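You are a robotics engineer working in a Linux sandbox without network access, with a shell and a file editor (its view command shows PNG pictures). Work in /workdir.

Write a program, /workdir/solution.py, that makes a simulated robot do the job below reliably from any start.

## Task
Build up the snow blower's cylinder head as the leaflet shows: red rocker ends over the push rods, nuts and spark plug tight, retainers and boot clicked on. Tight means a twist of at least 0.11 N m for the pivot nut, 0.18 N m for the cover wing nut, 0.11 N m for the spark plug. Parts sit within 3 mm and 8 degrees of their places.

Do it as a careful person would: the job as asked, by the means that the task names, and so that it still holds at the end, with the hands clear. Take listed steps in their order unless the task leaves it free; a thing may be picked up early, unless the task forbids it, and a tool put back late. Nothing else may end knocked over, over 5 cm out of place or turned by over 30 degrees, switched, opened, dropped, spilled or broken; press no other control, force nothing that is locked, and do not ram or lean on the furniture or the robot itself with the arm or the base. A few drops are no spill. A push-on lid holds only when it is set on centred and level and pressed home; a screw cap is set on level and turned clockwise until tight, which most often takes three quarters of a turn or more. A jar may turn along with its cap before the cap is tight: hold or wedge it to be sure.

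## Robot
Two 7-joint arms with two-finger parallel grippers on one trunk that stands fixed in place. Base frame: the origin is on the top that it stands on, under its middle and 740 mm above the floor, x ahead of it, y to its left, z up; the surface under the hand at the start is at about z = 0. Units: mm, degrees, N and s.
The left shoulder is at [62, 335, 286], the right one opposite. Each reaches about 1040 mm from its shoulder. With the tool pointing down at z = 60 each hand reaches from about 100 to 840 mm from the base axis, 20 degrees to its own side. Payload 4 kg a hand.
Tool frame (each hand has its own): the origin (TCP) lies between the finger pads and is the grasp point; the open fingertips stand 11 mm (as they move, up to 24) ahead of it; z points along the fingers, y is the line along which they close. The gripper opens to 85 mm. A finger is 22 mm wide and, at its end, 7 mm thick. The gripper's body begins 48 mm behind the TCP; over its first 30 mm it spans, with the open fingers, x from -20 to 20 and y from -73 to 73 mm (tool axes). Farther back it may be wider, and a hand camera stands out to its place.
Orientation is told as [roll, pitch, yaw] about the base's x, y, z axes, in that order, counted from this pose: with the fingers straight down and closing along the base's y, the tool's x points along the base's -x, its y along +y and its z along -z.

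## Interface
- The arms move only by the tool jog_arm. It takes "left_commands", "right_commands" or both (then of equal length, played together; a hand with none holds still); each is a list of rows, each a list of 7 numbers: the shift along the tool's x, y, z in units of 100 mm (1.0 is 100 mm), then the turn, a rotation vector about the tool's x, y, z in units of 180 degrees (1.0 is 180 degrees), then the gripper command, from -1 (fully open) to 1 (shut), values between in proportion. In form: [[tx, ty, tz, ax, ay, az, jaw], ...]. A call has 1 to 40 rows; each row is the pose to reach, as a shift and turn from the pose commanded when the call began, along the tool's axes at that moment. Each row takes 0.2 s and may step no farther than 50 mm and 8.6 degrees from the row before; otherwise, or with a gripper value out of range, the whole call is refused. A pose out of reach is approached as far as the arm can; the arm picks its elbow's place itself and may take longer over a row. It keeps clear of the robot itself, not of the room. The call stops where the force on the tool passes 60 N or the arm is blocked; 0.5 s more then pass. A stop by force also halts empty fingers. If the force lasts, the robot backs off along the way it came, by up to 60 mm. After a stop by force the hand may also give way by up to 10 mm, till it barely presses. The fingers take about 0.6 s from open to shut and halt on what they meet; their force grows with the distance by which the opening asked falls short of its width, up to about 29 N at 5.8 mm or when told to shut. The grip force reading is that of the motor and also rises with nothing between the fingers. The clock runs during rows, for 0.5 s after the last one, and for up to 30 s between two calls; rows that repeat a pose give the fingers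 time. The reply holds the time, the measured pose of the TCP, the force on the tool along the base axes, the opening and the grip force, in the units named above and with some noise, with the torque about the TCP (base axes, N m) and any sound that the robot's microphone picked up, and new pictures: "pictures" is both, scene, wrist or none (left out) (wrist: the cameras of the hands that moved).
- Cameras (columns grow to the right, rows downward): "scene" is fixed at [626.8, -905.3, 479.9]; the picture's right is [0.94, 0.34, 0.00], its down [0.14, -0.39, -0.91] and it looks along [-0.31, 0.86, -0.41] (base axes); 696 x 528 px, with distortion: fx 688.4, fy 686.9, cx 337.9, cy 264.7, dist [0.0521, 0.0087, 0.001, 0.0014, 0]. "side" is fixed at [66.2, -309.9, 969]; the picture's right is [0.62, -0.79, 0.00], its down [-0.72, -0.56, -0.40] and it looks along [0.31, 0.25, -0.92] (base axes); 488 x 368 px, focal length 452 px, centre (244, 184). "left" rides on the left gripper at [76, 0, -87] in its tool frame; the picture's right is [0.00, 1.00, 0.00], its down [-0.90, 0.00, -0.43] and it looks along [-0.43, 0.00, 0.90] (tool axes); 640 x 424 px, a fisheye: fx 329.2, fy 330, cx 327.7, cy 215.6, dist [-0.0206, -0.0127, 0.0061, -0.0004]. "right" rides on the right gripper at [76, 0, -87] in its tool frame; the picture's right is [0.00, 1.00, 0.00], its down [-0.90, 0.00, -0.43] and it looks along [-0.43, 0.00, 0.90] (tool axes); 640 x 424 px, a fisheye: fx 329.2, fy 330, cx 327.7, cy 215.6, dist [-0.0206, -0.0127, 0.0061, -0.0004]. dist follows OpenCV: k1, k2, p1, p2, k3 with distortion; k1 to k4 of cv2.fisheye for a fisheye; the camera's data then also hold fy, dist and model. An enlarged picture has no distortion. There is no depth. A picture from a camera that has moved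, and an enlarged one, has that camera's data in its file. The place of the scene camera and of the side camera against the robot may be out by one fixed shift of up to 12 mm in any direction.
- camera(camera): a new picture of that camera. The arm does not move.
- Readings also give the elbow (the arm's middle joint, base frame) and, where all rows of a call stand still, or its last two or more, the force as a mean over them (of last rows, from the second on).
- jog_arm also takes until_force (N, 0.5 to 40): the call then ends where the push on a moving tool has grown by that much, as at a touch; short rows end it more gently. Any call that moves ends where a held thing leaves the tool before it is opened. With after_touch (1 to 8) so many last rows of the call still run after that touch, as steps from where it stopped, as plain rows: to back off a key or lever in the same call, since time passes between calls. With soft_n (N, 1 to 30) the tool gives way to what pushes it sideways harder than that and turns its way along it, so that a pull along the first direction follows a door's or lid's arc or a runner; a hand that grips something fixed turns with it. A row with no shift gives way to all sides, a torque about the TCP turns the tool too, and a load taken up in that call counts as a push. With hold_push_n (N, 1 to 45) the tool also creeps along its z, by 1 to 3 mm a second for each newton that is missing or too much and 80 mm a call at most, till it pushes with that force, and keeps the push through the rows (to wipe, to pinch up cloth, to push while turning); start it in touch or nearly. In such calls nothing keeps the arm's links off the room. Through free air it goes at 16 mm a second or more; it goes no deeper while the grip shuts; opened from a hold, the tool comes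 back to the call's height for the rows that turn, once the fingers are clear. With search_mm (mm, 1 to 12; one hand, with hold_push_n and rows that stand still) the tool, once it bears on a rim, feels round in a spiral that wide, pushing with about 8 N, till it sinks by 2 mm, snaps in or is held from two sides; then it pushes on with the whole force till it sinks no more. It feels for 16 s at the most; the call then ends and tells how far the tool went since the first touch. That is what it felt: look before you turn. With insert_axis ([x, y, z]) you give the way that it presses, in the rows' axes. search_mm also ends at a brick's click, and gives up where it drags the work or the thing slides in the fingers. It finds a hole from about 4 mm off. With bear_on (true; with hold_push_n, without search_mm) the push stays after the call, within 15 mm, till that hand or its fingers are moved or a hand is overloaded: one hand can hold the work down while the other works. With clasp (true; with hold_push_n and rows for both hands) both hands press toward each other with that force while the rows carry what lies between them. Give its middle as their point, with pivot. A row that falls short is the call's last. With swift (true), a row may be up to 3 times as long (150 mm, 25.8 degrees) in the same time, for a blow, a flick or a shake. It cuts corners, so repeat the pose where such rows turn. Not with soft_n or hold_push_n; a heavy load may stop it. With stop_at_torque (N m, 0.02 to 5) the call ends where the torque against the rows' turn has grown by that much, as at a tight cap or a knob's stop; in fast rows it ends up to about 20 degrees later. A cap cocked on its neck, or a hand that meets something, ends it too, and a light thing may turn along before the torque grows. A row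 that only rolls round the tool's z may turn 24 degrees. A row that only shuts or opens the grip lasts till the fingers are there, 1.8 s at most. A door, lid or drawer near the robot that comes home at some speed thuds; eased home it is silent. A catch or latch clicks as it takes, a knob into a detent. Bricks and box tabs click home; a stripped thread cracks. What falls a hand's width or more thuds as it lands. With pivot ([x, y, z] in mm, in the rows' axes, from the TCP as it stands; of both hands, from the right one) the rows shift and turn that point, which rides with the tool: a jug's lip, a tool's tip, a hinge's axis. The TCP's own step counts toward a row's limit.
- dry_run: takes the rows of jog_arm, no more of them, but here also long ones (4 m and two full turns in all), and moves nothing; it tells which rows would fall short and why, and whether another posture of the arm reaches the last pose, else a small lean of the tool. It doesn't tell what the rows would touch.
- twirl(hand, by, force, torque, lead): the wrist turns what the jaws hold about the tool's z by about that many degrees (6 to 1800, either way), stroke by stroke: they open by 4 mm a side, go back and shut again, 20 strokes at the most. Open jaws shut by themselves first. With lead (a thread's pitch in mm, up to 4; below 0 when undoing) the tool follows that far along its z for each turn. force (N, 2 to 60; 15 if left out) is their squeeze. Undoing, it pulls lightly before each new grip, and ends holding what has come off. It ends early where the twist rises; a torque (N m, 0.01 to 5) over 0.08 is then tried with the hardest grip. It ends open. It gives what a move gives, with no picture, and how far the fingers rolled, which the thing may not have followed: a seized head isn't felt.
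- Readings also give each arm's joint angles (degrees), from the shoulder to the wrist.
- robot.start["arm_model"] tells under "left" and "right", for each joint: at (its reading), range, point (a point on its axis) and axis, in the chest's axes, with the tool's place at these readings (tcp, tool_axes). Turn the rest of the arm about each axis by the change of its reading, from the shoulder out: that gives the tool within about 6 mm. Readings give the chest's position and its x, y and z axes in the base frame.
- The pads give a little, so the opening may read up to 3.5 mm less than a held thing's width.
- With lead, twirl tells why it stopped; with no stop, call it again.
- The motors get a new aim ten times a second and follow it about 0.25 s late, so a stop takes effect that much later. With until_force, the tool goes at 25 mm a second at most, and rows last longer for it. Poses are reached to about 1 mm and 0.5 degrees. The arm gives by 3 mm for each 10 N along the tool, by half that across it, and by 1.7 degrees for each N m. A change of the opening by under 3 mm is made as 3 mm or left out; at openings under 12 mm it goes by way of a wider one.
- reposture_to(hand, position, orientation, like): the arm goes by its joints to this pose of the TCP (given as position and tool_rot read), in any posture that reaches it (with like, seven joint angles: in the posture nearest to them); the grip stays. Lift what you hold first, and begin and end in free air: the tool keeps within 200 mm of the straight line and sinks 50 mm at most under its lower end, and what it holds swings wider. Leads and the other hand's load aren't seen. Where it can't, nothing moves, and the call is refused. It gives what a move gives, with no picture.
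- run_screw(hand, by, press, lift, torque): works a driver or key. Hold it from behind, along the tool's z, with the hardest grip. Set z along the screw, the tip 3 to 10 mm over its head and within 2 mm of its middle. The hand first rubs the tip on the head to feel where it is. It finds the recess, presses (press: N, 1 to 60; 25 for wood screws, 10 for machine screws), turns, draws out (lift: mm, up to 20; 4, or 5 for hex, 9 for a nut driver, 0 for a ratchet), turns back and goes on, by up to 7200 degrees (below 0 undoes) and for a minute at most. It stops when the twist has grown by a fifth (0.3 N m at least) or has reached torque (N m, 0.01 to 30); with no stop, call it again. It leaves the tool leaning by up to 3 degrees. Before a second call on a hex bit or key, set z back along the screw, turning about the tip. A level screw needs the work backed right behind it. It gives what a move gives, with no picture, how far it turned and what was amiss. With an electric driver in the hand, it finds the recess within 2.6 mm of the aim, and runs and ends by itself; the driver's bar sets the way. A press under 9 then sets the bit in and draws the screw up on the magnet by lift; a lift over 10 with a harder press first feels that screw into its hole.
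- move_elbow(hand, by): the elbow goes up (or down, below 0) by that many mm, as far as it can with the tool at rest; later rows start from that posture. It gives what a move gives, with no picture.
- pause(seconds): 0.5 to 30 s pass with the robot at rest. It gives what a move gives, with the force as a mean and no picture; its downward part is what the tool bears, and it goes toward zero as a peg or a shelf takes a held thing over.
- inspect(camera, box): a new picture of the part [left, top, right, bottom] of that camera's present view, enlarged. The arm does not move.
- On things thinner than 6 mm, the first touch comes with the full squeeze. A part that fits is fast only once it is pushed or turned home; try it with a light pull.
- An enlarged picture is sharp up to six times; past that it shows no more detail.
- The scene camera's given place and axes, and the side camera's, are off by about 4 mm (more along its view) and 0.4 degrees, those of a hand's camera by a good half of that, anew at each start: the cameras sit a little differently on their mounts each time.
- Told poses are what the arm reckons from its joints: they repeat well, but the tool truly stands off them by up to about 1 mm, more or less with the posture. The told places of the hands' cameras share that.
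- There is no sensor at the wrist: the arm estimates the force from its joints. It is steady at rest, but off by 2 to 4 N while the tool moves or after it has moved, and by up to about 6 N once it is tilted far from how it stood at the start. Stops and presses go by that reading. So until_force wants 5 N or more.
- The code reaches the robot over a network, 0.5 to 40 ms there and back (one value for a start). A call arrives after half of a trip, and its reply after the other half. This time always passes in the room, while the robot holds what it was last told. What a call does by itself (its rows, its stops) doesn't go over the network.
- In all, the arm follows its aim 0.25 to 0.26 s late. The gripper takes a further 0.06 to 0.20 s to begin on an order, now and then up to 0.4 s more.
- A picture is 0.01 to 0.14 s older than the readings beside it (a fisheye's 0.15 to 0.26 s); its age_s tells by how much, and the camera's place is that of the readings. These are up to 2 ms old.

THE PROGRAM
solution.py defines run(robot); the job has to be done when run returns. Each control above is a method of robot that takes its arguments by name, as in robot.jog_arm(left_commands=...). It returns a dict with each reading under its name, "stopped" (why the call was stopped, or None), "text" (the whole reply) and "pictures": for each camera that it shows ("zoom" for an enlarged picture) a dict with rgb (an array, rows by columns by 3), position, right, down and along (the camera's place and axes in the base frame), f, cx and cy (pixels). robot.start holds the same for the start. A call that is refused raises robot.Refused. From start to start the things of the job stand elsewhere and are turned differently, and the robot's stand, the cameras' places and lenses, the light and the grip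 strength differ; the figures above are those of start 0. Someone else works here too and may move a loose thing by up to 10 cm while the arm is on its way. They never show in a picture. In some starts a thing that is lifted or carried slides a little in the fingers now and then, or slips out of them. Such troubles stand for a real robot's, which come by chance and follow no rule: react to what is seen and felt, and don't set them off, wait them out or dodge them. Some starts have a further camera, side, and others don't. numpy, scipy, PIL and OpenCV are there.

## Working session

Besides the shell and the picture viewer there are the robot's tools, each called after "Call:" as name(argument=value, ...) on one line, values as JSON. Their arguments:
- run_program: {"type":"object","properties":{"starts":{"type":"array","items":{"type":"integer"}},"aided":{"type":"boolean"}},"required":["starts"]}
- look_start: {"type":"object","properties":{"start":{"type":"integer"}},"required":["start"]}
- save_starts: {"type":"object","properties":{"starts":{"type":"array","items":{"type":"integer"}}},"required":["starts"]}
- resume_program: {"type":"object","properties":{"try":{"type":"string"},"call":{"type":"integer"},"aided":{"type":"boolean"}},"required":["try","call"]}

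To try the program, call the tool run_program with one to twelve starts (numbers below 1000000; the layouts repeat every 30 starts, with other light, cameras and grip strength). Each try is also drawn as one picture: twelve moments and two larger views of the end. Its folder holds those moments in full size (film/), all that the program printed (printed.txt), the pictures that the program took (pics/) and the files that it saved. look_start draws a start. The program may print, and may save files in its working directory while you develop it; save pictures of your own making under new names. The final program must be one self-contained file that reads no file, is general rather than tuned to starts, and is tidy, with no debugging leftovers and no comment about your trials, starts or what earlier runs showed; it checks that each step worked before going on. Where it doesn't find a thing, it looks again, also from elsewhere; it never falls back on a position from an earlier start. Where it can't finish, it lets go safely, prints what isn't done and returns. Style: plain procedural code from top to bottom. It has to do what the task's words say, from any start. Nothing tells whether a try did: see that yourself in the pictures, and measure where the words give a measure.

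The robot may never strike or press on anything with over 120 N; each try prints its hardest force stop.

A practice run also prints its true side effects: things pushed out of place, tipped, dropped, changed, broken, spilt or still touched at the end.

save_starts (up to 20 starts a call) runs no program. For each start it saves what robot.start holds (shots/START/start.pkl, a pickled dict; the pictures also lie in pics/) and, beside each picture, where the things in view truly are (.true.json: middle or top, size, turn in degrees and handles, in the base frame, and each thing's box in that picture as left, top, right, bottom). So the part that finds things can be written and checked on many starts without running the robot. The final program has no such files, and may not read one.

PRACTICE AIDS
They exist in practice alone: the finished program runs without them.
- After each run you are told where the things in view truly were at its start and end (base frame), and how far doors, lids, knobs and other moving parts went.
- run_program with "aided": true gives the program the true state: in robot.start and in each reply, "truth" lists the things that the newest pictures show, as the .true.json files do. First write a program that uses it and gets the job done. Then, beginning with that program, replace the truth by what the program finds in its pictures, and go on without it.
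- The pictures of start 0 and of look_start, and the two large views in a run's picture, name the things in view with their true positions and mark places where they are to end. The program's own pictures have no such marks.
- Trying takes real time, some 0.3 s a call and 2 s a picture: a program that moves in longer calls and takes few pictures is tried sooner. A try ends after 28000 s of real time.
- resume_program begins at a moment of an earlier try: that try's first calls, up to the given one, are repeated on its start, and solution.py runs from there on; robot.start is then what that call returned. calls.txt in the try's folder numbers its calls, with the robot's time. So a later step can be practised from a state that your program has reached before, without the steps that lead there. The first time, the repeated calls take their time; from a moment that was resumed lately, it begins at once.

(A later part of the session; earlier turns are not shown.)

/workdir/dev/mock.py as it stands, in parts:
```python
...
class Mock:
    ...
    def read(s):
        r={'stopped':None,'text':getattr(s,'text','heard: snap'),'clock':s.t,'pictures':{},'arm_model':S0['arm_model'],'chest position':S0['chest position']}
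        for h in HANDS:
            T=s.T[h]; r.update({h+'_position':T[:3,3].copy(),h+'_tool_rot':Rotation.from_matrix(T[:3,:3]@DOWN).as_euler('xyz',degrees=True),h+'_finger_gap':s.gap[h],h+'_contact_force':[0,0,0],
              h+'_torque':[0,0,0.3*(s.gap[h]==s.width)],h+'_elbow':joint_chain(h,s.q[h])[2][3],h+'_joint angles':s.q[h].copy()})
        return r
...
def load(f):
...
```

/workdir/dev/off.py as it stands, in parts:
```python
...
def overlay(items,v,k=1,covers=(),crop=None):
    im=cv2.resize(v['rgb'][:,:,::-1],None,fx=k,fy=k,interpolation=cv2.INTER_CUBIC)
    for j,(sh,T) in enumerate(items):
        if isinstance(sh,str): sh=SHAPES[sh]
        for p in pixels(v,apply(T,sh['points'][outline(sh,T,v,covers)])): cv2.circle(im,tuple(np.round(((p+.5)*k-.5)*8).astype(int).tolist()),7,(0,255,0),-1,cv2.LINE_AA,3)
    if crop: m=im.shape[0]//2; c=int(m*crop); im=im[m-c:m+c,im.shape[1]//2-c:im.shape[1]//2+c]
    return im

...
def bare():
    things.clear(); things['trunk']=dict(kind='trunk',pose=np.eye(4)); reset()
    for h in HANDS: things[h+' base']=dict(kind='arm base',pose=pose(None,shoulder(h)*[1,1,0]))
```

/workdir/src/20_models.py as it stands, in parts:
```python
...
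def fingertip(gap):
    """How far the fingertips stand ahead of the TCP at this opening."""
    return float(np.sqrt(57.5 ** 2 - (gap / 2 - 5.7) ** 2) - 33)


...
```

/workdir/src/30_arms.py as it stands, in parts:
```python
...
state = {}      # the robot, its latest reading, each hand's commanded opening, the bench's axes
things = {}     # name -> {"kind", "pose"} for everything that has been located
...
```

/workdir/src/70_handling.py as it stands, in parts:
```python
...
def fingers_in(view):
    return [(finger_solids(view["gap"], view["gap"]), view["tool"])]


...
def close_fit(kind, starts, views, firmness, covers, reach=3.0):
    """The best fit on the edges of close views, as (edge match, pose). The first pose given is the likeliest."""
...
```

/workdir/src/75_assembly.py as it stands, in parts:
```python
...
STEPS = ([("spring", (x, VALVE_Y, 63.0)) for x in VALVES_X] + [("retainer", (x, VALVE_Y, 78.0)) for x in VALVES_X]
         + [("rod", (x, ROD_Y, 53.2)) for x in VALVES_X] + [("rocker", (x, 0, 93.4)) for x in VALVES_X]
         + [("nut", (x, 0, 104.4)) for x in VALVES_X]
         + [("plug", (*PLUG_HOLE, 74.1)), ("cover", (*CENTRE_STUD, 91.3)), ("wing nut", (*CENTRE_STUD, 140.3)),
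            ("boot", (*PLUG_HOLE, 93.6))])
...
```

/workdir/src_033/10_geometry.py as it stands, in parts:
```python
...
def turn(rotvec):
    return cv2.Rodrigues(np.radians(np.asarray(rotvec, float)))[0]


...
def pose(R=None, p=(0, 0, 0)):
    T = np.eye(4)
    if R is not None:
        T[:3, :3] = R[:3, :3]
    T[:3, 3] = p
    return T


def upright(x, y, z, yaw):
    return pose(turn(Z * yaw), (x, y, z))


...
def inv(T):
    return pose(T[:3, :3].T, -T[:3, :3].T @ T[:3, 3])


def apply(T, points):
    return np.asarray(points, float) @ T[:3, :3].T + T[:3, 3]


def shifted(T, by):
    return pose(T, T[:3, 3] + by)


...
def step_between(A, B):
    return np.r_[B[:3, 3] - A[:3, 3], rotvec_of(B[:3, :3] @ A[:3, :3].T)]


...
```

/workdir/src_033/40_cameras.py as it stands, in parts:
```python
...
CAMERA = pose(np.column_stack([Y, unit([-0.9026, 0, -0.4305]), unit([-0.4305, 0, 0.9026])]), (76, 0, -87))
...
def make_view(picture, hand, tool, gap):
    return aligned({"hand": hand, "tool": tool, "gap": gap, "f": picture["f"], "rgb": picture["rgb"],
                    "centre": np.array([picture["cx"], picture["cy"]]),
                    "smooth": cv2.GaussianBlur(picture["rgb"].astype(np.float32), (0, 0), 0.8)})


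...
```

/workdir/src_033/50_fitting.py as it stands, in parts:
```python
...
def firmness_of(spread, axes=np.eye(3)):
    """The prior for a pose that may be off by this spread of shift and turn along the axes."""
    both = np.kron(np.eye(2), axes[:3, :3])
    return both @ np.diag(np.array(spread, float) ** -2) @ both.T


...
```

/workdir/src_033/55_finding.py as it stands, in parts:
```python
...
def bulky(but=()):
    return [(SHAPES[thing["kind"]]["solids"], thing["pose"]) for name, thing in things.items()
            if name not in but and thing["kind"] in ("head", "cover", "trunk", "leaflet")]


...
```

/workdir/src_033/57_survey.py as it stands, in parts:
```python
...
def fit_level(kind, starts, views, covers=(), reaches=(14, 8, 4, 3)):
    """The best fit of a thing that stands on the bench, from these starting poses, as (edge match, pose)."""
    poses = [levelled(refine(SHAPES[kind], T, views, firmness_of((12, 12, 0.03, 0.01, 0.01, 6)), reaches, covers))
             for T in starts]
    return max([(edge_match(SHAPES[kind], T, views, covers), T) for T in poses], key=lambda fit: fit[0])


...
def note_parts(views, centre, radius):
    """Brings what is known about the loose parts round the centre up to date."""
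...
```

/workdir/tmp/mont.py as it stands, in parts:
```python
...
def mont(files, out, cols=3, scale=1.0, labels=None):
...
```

```bash
cd /workdir/dev; export OMP_NUM_THREADS=1; cat > ../tmp/t242.py <<'EOF'
import sys; sys.path.insert(0,'/workdir/dev')
from off import *
import json,resource
def log(*a,**k): pass
def lv(n,gap):
    f=f'/workdir/runs/034_start242/pics/{n}_zoom'; j=json.load(open(f+'.json'))
    C=pose(np.array([j['right'],j['down'],j['along']]).T,j['position']); u,_,vt=np.linalg.svd(C[:3,:3]); C[:3,:3]=u@vt
    return j,C,cv2.imread(f+'.png')[:,:,::-1].copy(),gap
import inspect as I
print(open('/workdir/src/40_cameras.py').read().split('def aligned')[1][:500])
def view(n,gap):
    j,C,rgb,gap=lv(n,gap)
    return make_view({**j,'rgb':rgb},'right',C@inv(CAMERA),gap)
bare()
for k,T in {'head':upright(441,-149,0,-135),'large board':upright(547,-335,0,-43),'small board':upright(201,10,0,-45),'leaflet':upright(600,-90,0,-45)}.items(): things[k]=dict(kind=k,pose=T)
state.update(gain={'right':np.ones(3)},mistaken=[],lost={},bench=upright(201,10,0,-45),held={'right':None,'left':None})
for i,(k,p) in enumerate(STEPS[:11]): things[k+' %d'%(1+i%2)]=dict(kind=k,pose=things['head']['pose']@pose(None,p),seat=np.array(p),failed=[])
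things['wing nut 1']=dict(kind='wing nut',pose=upright(525,-299,21,-156),failed=[]); things['boot 1']=dict(kind='boot',pose=pose(turn(Y*90),(431,-449,10)),failed=[])
V={n:view(n,29) for n in (756,758,759,766,767,773,774)}
# in-hand fits
v=V[758]; seat=things['head']['pose']@pose(None,STEPS[11][1])
P0=pose(seat[:3,:3],apply(v['tool'],(0,0,36)))
m,T=close_fit('cover',[shifted(P0,Z*z) for z in (0,-5,5)],[v],firmness_of((4,4,4,6,6,10)),fingers_in(v),6)
grip=inv(v['tool'])@T; print('758',m,'grip',grip[:3,3],'vs seat',step_between(seat,T),'tool',v['tool'][:3,3])
ims=[overlay([('cover',T),('head',things['head']['pose'])],v)]
def inhand(v,grip,swings):
    pads=pose(None,(0,0,fingertip(29)-5))
    starts=[v['tool']@pads@pose(turn(Y*s),(x,0,z))@inv(pads)@grip for s in swings for x,z in ((0,0),(0,4),(0,8),(-4,2),(4,2))]
    t=time.time(); m,T=close_fit('cover',starts,[v],firmness_of((1.5,.5,1.5,1,4,2),v['tool']),fingers_in(v))
    return m,T,time.time()-t
for n in (756,766,773):
    for sw in ((0,-12,12),(0,-12,12,-24,24,-36,36),(0,-7,7,-14,14,-21,21,-28,28,-35,35,-42,42)):
        m,T,t=inhand(V[n],grip,sw); print(n,len(sw),round(m,2),'step',step_between(grip,inv(V[n]['tool'])@T),'vs seat',step_between(seat,T),round(t,1),flush=True)
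    ims.append(overlay([('cover',T)],V[n]))
mont(ims,'/workdir/tmp/m.png',4,0.6)
v=view(787,85); t=time.time()
fit_level('large board',[things['large board']['pose']],[v],bulky()); note_parts([v],np.array([527,-422,0.]),130); print('note',time.time()-t,resource.getrusage(0).ru_maxrss/1e3,list(things)[-2:])
EOF
timeout 100 python3 ../tmp/t242.py
```

```text
(view, slack=np.zeros(6)):
    """The view with its camera's pose as the latest calibration has it."""
    return {**view, "pose": view["tool"] @ mount(view["hand"]) @ nudged(np.eye(4), slack)}


def pixels(view, points):
    local = apply(inv(view["pose"]), points)
    return local[..., :2] / np.maximum(local[..., 2:], 1) * view["f"] + view["centre"]


def eye_of(view):
    return view["pose"][:3, 3]


def sight_is_clear(eye, target, but=()):
    for name, thing in things.items():
        if na
758 0.2626765747898626 grip [ 1.61  1.31 33.93] vs seat [ 1.89  0.42 60.51 -2.96 -2.31  0.45] tool [ 458.31 -132.9   185.75]
756 3 0.33 step [-0.08 -0.06 -0.01  0.07  0.18  0.03] vs seat [  1.77   0.29 162.97  -2.78  -2.78  -0.06] 0.1
756 7 0.33 step [-0.08 -0.06 -0.01  0.07  0.18  0.03] vs seat [  1.77   0.29 162.97  -2.78  -2.78  -0.06] 0.3
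756 13 0.42 step [-4.52 -0.49  7.02 -2.34 -8.45 -0.41] vs seat [  0.24  -3.88 155.93 -11.74  -2.87   0.55] 0.6
766 3 0.18 step [-0.59 -0.46 -0.57 -0.06  1.7   0.61] vs seat [-11.74 -13.23  64.59  -2.21  -2.79  -0.22] 0.2
766 7 0.18 step [-0.59 -0.46 -0.57 -0.06  1.7   0.61] vs seat [-11.74 -13.23  64.59  -2.21  -2.79  -0.22] 0.4
766 13 0.18 step [-0.59 -0.46 -0.57 -0.06  1.7   0.61] vs seat [-11.74 -13.23  64.59  -2.21  -2.79  -0.22] 0.8
773 3 0.11 step [ 0.01  0.17 -0.22  0.58 -1.74  0.47] vs seat [-12.32 -14.9   62.25 -18.33   2.39   0.76] 0.2
773 7 0.11 step [ 0.01  0.17 -0.22  0.58 -1.74  0.47] vs seat [-12.32 -14.9   62.25 -18.33   2.39   0.76] 0.4
773 13 0.11 step [ 0.01  0.17 -0.22  0.58 -1.74  0.47] vs seat [-12.32 -14.9   62.25 -18.33   2.39   0.76] 0.9
forget boot 1 [ 431. -449.   10.]
alike boot [0.77 0.75]
site [ 430. -449.] 24.0 [(np.float64(1.01), 'boot')]
found boot 1 [ 431.64 -445.6    14.77] [-0.8   0.52 -0.3 ]
note 0.16999578475952148 201.88 ['wing nut 1', 'boot 1']
```

```bash
cd /workdir/dev; export OMP_NUM_THREADS=1; python3 - <<'EOF'
s=open('../tmp/t242.py').read()
s=s[:s.index("for n in (756,766,773):")].replace("print(open('/workdir/src/40_cameras.py').read().split('def aligned')[1][:500])","")
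s+='''
def wide(v,grip,reach=8,swings=range(-42,43,6),firm=(4,1,4,2,6,6)):
    pads=pose(None,(0,0,fingertip(29)-5))
    starts=[v['tool']@grip]+[v['tool']@pads@pose(turn(Y*s),(0,0,z))@inv(pads)@grip for s in swings for z in (0,5)]
    t=time.time(); m,T=close_fit('cover',starts,[v],firmness_of(firm,v['tool']),fingers_in(v),reach)
    return m,T,time.time()-t
ims=[]
for n in (756,758,766,773):
  for reach in (3,6,10):
    m,T,t=wide(V[n],grip,reach); print(n,reach,round(m,2),'step',step_between(grip,inv(V[n]['tool'])@T),'vs seat',step_between(seat,T),round(t,1),flush=True)
  ims.append(overlay([('cover',T),('head',things['head']['pose'])],V[n]))
mont(ims,'/workdir/tmp/m.png',2,0.9)
'''
open('../tmp/t242b.py','w').write(s)
EOF
timeout 100 python3 ../tmp/t242b.py; grep -h -i "in hand cover\|hand.*cover" ../runs/033_*/log.txt | head -30 | cut -c1-200; grep -n "log(" ../src/70_handling.py | head -20
```

```text
758 0.2626765747898626 grip [ 1.61  1.31 33.93] vs seat [ 1.89  0.42 60.51 -2.96 -2.31  0.45] tool [ 458.31 -132.9   185.75]
756 3 0.32 step [-0.22  0.09  0.14 -0.32  0.01  0.  ] vs seat [  1.89   0.12 162.83  -3.05  -3.11  -0.03] 0.3
756 6 0.49 step [-5.02 -0.38  6.29 -2.91 -9.93 -0.37] vs seat [  0.22  -4.39 156.66 -13.31  -3.03   0.54] 0.4
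756 10 0.49 step [-5.01 -1.21  9.43 -1.02 -8.71 -0.23] vs seat [ -0.57  -4.16 153.51 -11.65  -1.52   0.41] 0.4
758 3 0.25 step [-0.25  0.47 -0.26 -1.32 -0.85 -0.21] vs seat [ 2.28  0.06 60.77 -4.11 -3.38  0.66] 0.4
758 6 0.35 step [-1.24 -0.26 11.19 -2.42 -0.88 -0.17] vs seat [ 1.28 -0.7  49.32 -4.42 -4.43  0.6 ] 0.4
758 10 0.28 step [-4.38  0.13  3.27 -2.91 -9.27 -0.79] vs seat [  0.89  -3.84  57.24 -12.64  -2.77   1.46] 0.5
766 3 0.19 step [-0.19 -1.18 -1.41  1.28  2.09  0.86] vs seat [-12.33 -12.66  65.42  -1.5   -1.59  -0.46] 0.4
766 6 0.26 step [ 6.77 -0.6  -3.04 -0.18 25.76  3.49] vs seat [-10.01  -6.05  66.96  20.95  -8.96  -3.78] 0.4
766 10 0.23 step [-7.75 -1.84  0.19  0.65 -9.46 -0.3 ] vs seat [-14.89 -19.83  63.93 -12.79   0.75   1.02] 0.5
773 3 0.11 step [ 0.06  0.33 -0.3   0.38 -1.82  0.51] vs seat [-12.15 -14.87  62.32 -18.45   2.22   0.75] 0.4
773 6 0.14 step [-2.18 -0.52  2.29 -1.71  2.66 -0.47] vs seat [-13.67 -17.37  60.35 -14.59  -0.86   1.8 ] 0.4
773 10 0.23 step [14.65 -1.86 -2.71 -0.35 38.84  2.99] vs seat [-10.65  -0.04  61.07  20.56  -8.97  -2.88] 0.5
36:    contrast = np.median(np.abs(np.log((inner + 10) / (outer + 10))), axis=1).max()
37:    log("ring", round(facing, 2), round(contrast, 3))
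73:    log("rivals", round(sureness, 2), [(round(fit[0], 2), fit[1]) for fit in fits])
100:    log("examine", name, round(sureness, 2), T is None or (T[:3, 3], T[:3, 2]), fit=T is not None and (kind, T, views, ()))
131:    log("in hand", round(_, 2), step_between(state["grip"], inv(view["tool"]) @ T), fit=(kind, T, [view], fingers_in(view)))
155:    log("standoff", round(match, 2), step_between(planned, T), fit=(kind, T, [view], covers))
166:        log("gap", finger_gap(hand), grasp["width"])
```

View /workdir/tmp/m.png

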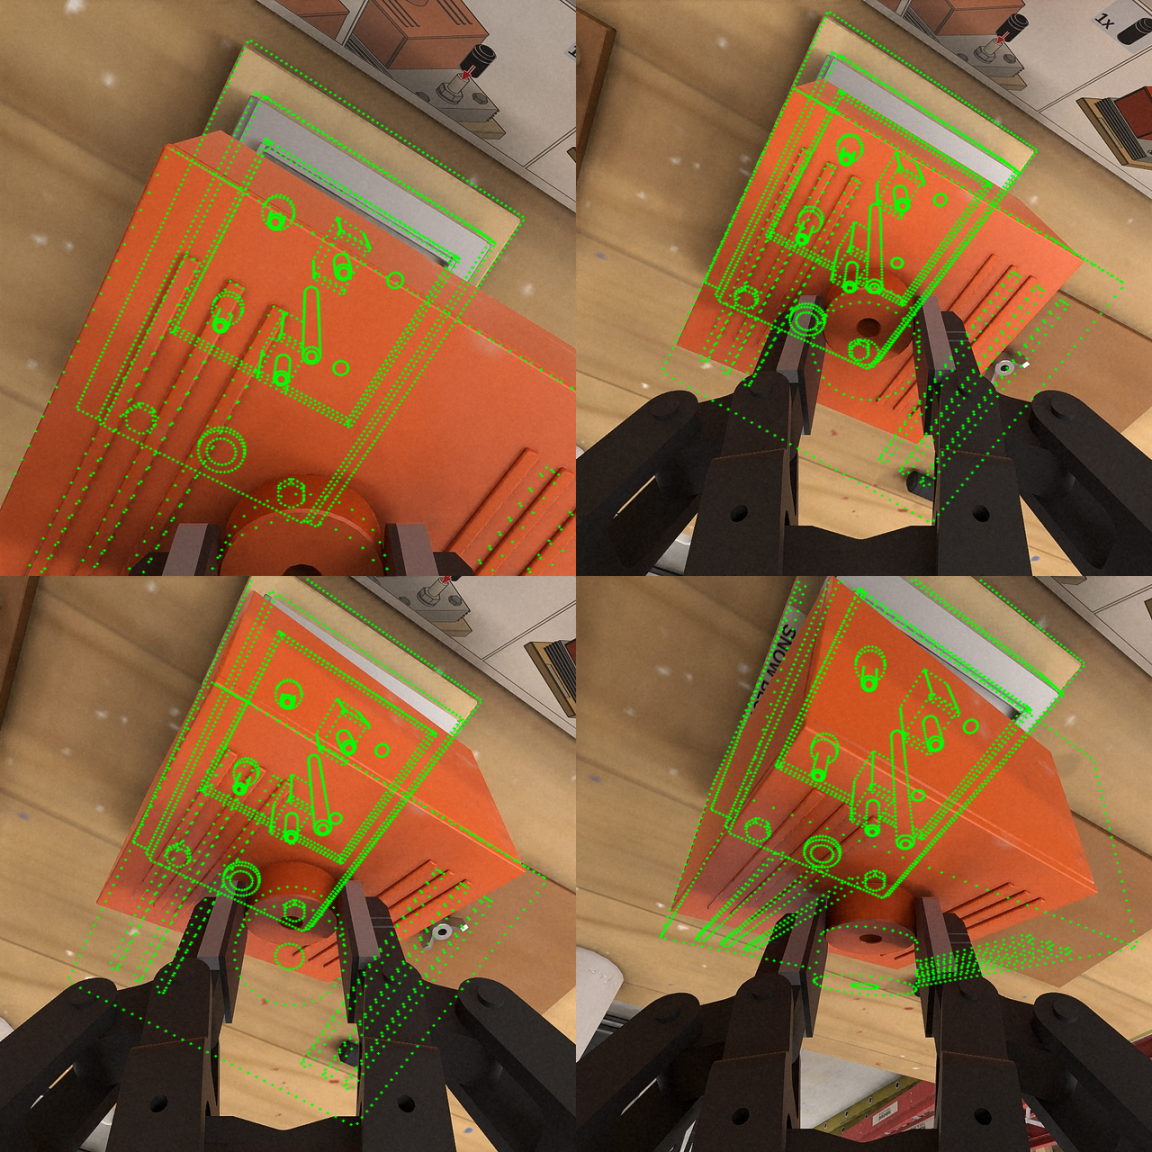

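```bash
cd /workdir/dev; export OMP_NUM_THREADS=1; python3 - <<'EOF'
s=open('../tmp/t242b.py').read()
s=s[:s.index("def wide(")]
s+='''
v=V[758]
starts=[pose(seat[:3,:3],apply(v['tool'],(x,0,z))) for z in range(30,62,3) for x in (-6,-3,0,3,6)]
m,T=close_fit('cover',starts,[v],firmness_of((4,4,4,6,6,10)),fingers_in(v),4)
grip=inv(v['tool'])@T; print('758',m,'grip',grip[:3,3],'vs seat',step_between(seat,T),'tool',v['tool'][:3,3])
ims=[overlay([('cover',T)],v)]
def wide(v,grip,reach=8,swings=range(-42,43,6),firm=(4,1,4,2,6,6)):
    pads=pose(None,(0,0,fingertip(29)-5))
    starts=[v['tool']@grip]+[v['tool']@pads@pose(turn(Y*s),(0,0,z))@inv(pads)@grip for s in swings for z in (0,5)]
    t=time.time(); m,T=close_fit('cover',starts,[v],firmness_of(firm,v['tool']),fingers_in(v),reach)
    return m,T,time.time()-t
for n in (756,766,773):
  m,T,t=inhand(V[n],grip,(0,-12,12)); print(n,'old',round(m,2),'step',step_between(grip,inv(V[n]['tool'])@T))
  for reach in (10,6,3):
    m,T,t=wide(V[n],grip,reach); print(n,reach,round(m,2),'step',step_between(grip,inv(V[n]['tool'])@T),'vs seat',step_between(seat,T),round(t,1),flush=True)
  ims.append(overlay([('cover',T)],V[n]))
mont(ims,'/workdir/tmp/m.png',2,0.8)
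print(fingertip(29), [g['pose'][:3,3] for g in grasps_of('cover',seat)][:6] if 'grasps_of' in globals() else [k for k in globals() if 'grasp' in k])
'''
open('../tmp/t242c.py','w').write(s)
EOF
timeout 100 python3 ../tmp/t242c.py; sed -n 1634,1704p ../solution.py; for f in ../runs/033_*/log.txt ../runs/032_*/log.txt; do awk '/examine cover/{c=1} /examine wing/{c=0} c&&/^in hand/{print FILENAME, $0}' $f; done | cut -c9-150
```

```text
758 0.2626765747898626 grip [ 1.61  1.31 33.93] vs seat [ 1.89  0.42 60.51 -2.96 -2.31  0.45] tool [ 458.31 -132.9   185.75]
758 0.6445528206054144 grip [ 0.87 -2.09 55.77] vs seat [-1.67  0.59 38.69  0.52  0.1   0.19] tool [ 458.31 -132.9   185.75]
756 old 0.63 step [-0.14  0.13  0.33 -0.32  0.   -0.04]
756 10 0.63 step [-0.15  0.13  0.34 -0.34 -0.01 -0.04] vs seat [ -1.42   0.37 140.77   0.41  -0.73  -0.24] 0.5
756 6 0.63 step [-0.15  0.14  0.35 -0.35 -0.01 -0.04] vs seat [ -1.41   0.37 140.76   0.41  -0.74  -0.24] 0.4
756 3 0.63 step [-0.15  0.13  0.34 -0.34 -0.   -0.04] vs seat [ -1.41   0.37 140.78   0.42  -0.73  -0.23] 0.4
766 old 0.29 step [ 5.64 -0.53 -1.77  0.04 13.98  3.33]
766 10 0.63 step [10.76  1.33 -3.32 -1.46 20.53  4.07] vs seat [-10.68  -2.83  45.36  19.13  -6.57  -3.9 ] 0.5
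766 6 0.63 step [10.77  1.33 -3.33 -1.44 20.51  4.07] vs seat [-10.68  -2.82  45.37  19.11  -6.55  -3.9 ] 0.5
766 3 0.41 step [11.44  0.36 -4.2  -0.05 20.68  3.02] vs seat [-11.44  -1.91  46.23  19.63  -5.24  -2.87] 0.4
773 old 0.14 step [ 0.21  0.23  0.45 -0.06 -0.45  0.41]
773 10 0.64 step [16.41  0.23 -5.66  0.93 30.59  6.67] vs seat [-12.93  -3.25  42.52  16.31  -3.81  -6.2 ] 0.6
773 6 0.43 step [19.12  0.59 -7.82  0.19 34.25  4.76] vs seat [-11.79  -0.29  43.94  19.73  -5.2   -4.23] 0.5
773 3 0.38 step [20.11 -0.48 -8.82  1.34 35.31  3.67] vs seat [-12.52   1.15  44.68  21.07  -4.23  -3.32] 0.4
23.82261873585201 ['grasps', 'list_grasps']
# line of contact, and whether the part can be fitted in that grip.
GRIPS = {
    "spring": [(None, 20, -10 * Z, 10 * Z, True), (Z, 22, -8 * X, 8 * X, False), (Z, 22, -8 * Y, 8 * Y, False)],
    "retainer": [(None, 22, -3.5 * Z, 3.5 * Z, True), (Z, 8, -9 * X, 9 * X, False), (Z, 8, -9 * Y, 9 * Y, False)],
    "rod": [(None, 6, 12 * Z, 31 * Z, True), (None, 6, -12 * Z, -31 * Z, True), (None, 6, -10 * Z, 10 * Z, False),
            (Z, 66.4, -2 * X, 2 * X, False)],
    "rocker": [(X, 12, (0, 19, -2.5), (0, 35, -2.5), True), (X, 10, (0, -19, -3.5), (0, -35, -4.5), True),
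               (X, 13.7, (0, -11, -1), (0, 11, -1), False), (Z, 11, (0, -11, -1), (0, 11, -1), False),
               (Y, 72, (-4.5, 0, -4.2), (4.5, 0, -4.2), False)],
    "nut": [(None, 16.6, -6 * Z, 6 * Z, True), (Z, 13, -7 * X, 7 * X, False), (Z, 13, -7 * Y, 7 * Y, False)],
    "plug": [(None, 12, -3 * Z, 20 * Z, True), (Z, 59.6, -2.4 * X, 2.4 * X, False), (Z, 59.6, -2.4 * Y, 2.4 * Y, False)],
    "cover": [(None, 29.6, 28 * Z, 39 * Z, True)],
    "wing nut": [(Y, 16, -8.5 * Z, 0.5 * Z, True), (X, 37.4, 1 * Z, 8 * Z, True),
                 (Y, 4, (15, 0, -1), (15, 0, 8), False), (Y, 4, (-15, 0, -1), (-15, 0, 8), False)],
    "boot": [(None, 20, -8 * Z, 16 * Z, True)],
}
LEAN = {"retainer": 35, "nut": 24, "spring": 14, "rocker": 20, "wing nut": 10}   # a part rights itself from this lean
FIT_TILT = {"rod": 50}     # how far the tool may stand off the part's axis while the part is fitted
PAD_PLACES = np.array([(across, depth) for across in (0, -4, 4, -8, 8) for depth in (-6, -3, -1.5, 0, 1.5, 3, 5, 8)])
KNOWN_GRASPS = {}


def closing_axes(axis, P):
    """The directions in the part's frame along which the fingers might close."""
    if axis is not None:
        return [axis, -axis]
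    level = np.cross(P[2, :3], Z)
    level = unit(level) if norm(level) > 0.15 else X
    return [turn(Z * azimuth) @ level for azimuth in range(0, 360, 15)]


def grasps(kind, P):
    """Grasps of a part at the pose P, the firmest first. Their pose is the tool's, in the part's frame."""
    key = (kind, *P[2].round(3))
    if key not in KNOWN_GRASPS:
        KNOWN_GRASPS[key] = sorted(list_grasps(kind, P), key=lambda grasp: -grasp["merit"])
    return KNOWN_GRASPS[key]


def list_grasps(kind, P):
    found = []
    for axis, width, one_end, other_end, fits in GRIPS[kind]:
        line = np.linspace(one_end, other_end, 21)
        tips = np.array([(x, y * (width / 2 + 13), fingertip(width)) for x in (-11, 11) for y in (-1, 1)])
        for y in closing_axes(axis, P):
            if abs(y @ P[2, :3]) > 0.72:
                continue
            down = -Z if abs(y[2]) < 0.5 else unit(y * (y @ P[2, :3]) - P[2, :3])
            for swing in np.arange(-180, 180, 7.5):
                z = turn(y * swing) @ down
                tilt = angle(z, -P[2, :3])
                if tilt > 57:
                    continue
                R = np.column_stack([np.cross(y, z), y, z])
                middles = np.c_[PAD_PLACES[:, 0], 0 * PAD_PLACES[:, 0], fingertip(width) - PAD_PLACES[:, 1]]
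                on_pad = middles[:, None] + (line - line[10]) @ R
                covered = ((np.abs(on_pad[..., 0]) < 10.5) & (on_pad[..., 2] < fingertip(width) - 0.8)).mean(axis=1)
                length = covered * norm(line[-1] - line[0])
                origins = line[10] - middles @ R.T
                low = apply(P, origins)[:, 2] + (tips @ R.T @ P[2, :3]).min()
                family = (width, *line[10], *np.round(R, 2).ravel())
                for i in np.flatnonzero((length > 3.9) & (low > 0.9)):
                    merit = (min(length[i], 11) * 0.5 + 2 * covered[i] - 0.2 * abs(PAD_PLACES[i, 0]) - (tilt / 30) ** 2
                             - 4 * abs(y @ P[2, :3]) - 0.05 * abs(PAD_PLACES[i, 1] - 3))
                    found.append({"pose": pose(R, origins[i]), "width": width, "fits": fits, "merit": merit,
                                  "family": family, "off axis": angle(z, -Z)})
    return found


def access(hand, T, width, cloud, sideways=True, spare=(12, 7), lift=12):
    """How the hand gets to the pose T from above: the room there, the fingers' opening and the poses on the way down."""
033_start208/log.txt in hand 0.57 [-0.11 -0.07  0.07  0.25 -0.26 -0.05]
033_start213/log.txt in hand 0.58 [ 0.33 -0.44 -0.04  0.16  0.19  0.17]
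033_start214/log.txt in hand 0.53 [-0.02  0.13  0.16  0.08 -0.08  0.06]
033_start216/log.txt in hand 0.63 [ 0.07 -0.85 -0.21 -0.1  -0.09  0.03]
033_start222/log.txt in hand 0.64 [-0.51  0.28  0.33  0.2   0.02  0.03]
033_start223/log.txt in hand 0.51 [ 0.07  0.31 -0.1   0.04 -0.16  0.19]
033_start225/log.txt in hand 0.56 [ 0.23 -0.56  0.01 -0.18  0.   -0.06]
033_start227/log.txt in hand 0.6 [ 0.06  0.01 -0.06 -0.03  0.34  0.03]
033_start229/log.txt in hand 0.59 [-0.59 -0.69 -0.01  0.11 -0.35  0.03]
033_start236/log.txt in hand 0.45 [-0.13 -0.15  0.99  0.2   0.13 -0.02]
033_start239/log.txt in hand 0.48 [ 0.09 -0.16 -0.1  -0.05 -0.13  0.03]
032_start210/log.txt in hand 0.66 [ 0.14 -0.14  0.09 -0.02  0.01  0.01]
032_start211/log.txt in hand 0.67 [-0.56  0.59  0.27 -0.09 -0.56  0.  ]
032_start212/log.txt in hand 0.61 [-0.45 -0.31  6.97  0.16  0.1  -0.99]
032_start215/log.txt in hand 0.62 [0.25 0.17 0.1  0.06 0.01 0.06]
032_start217/log.txt in hand 0.55 [-0.12 -0.15 -0.28 -0.    0.05  0.03]
032_start218/log.txt in hand 0.59 [-0.61  0.05  0.37 -0.01  0.13 -0.3 ]
032_start219/log.txt in hand 0.5 [-0.31  0.03  0.34  0.15  0.03 -0.  ]
032_start221/log.txt in hand 0.57 [-0.27  0.57  0.49 -0.05  0.1  -0.06]
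032_start224/log.txt in hand 0.64 [-0.56 -0.03  0.16 -0.19 -0.05 -0.11]
032_start226/log.txt in hand 0.63 [-0.38  0.24  0.08 -0.04  0.    0.  ]
032_start238/log.txt in hand 0.51 [-0.33 -0.2   0.12 -0.01  0.    0.06]
```

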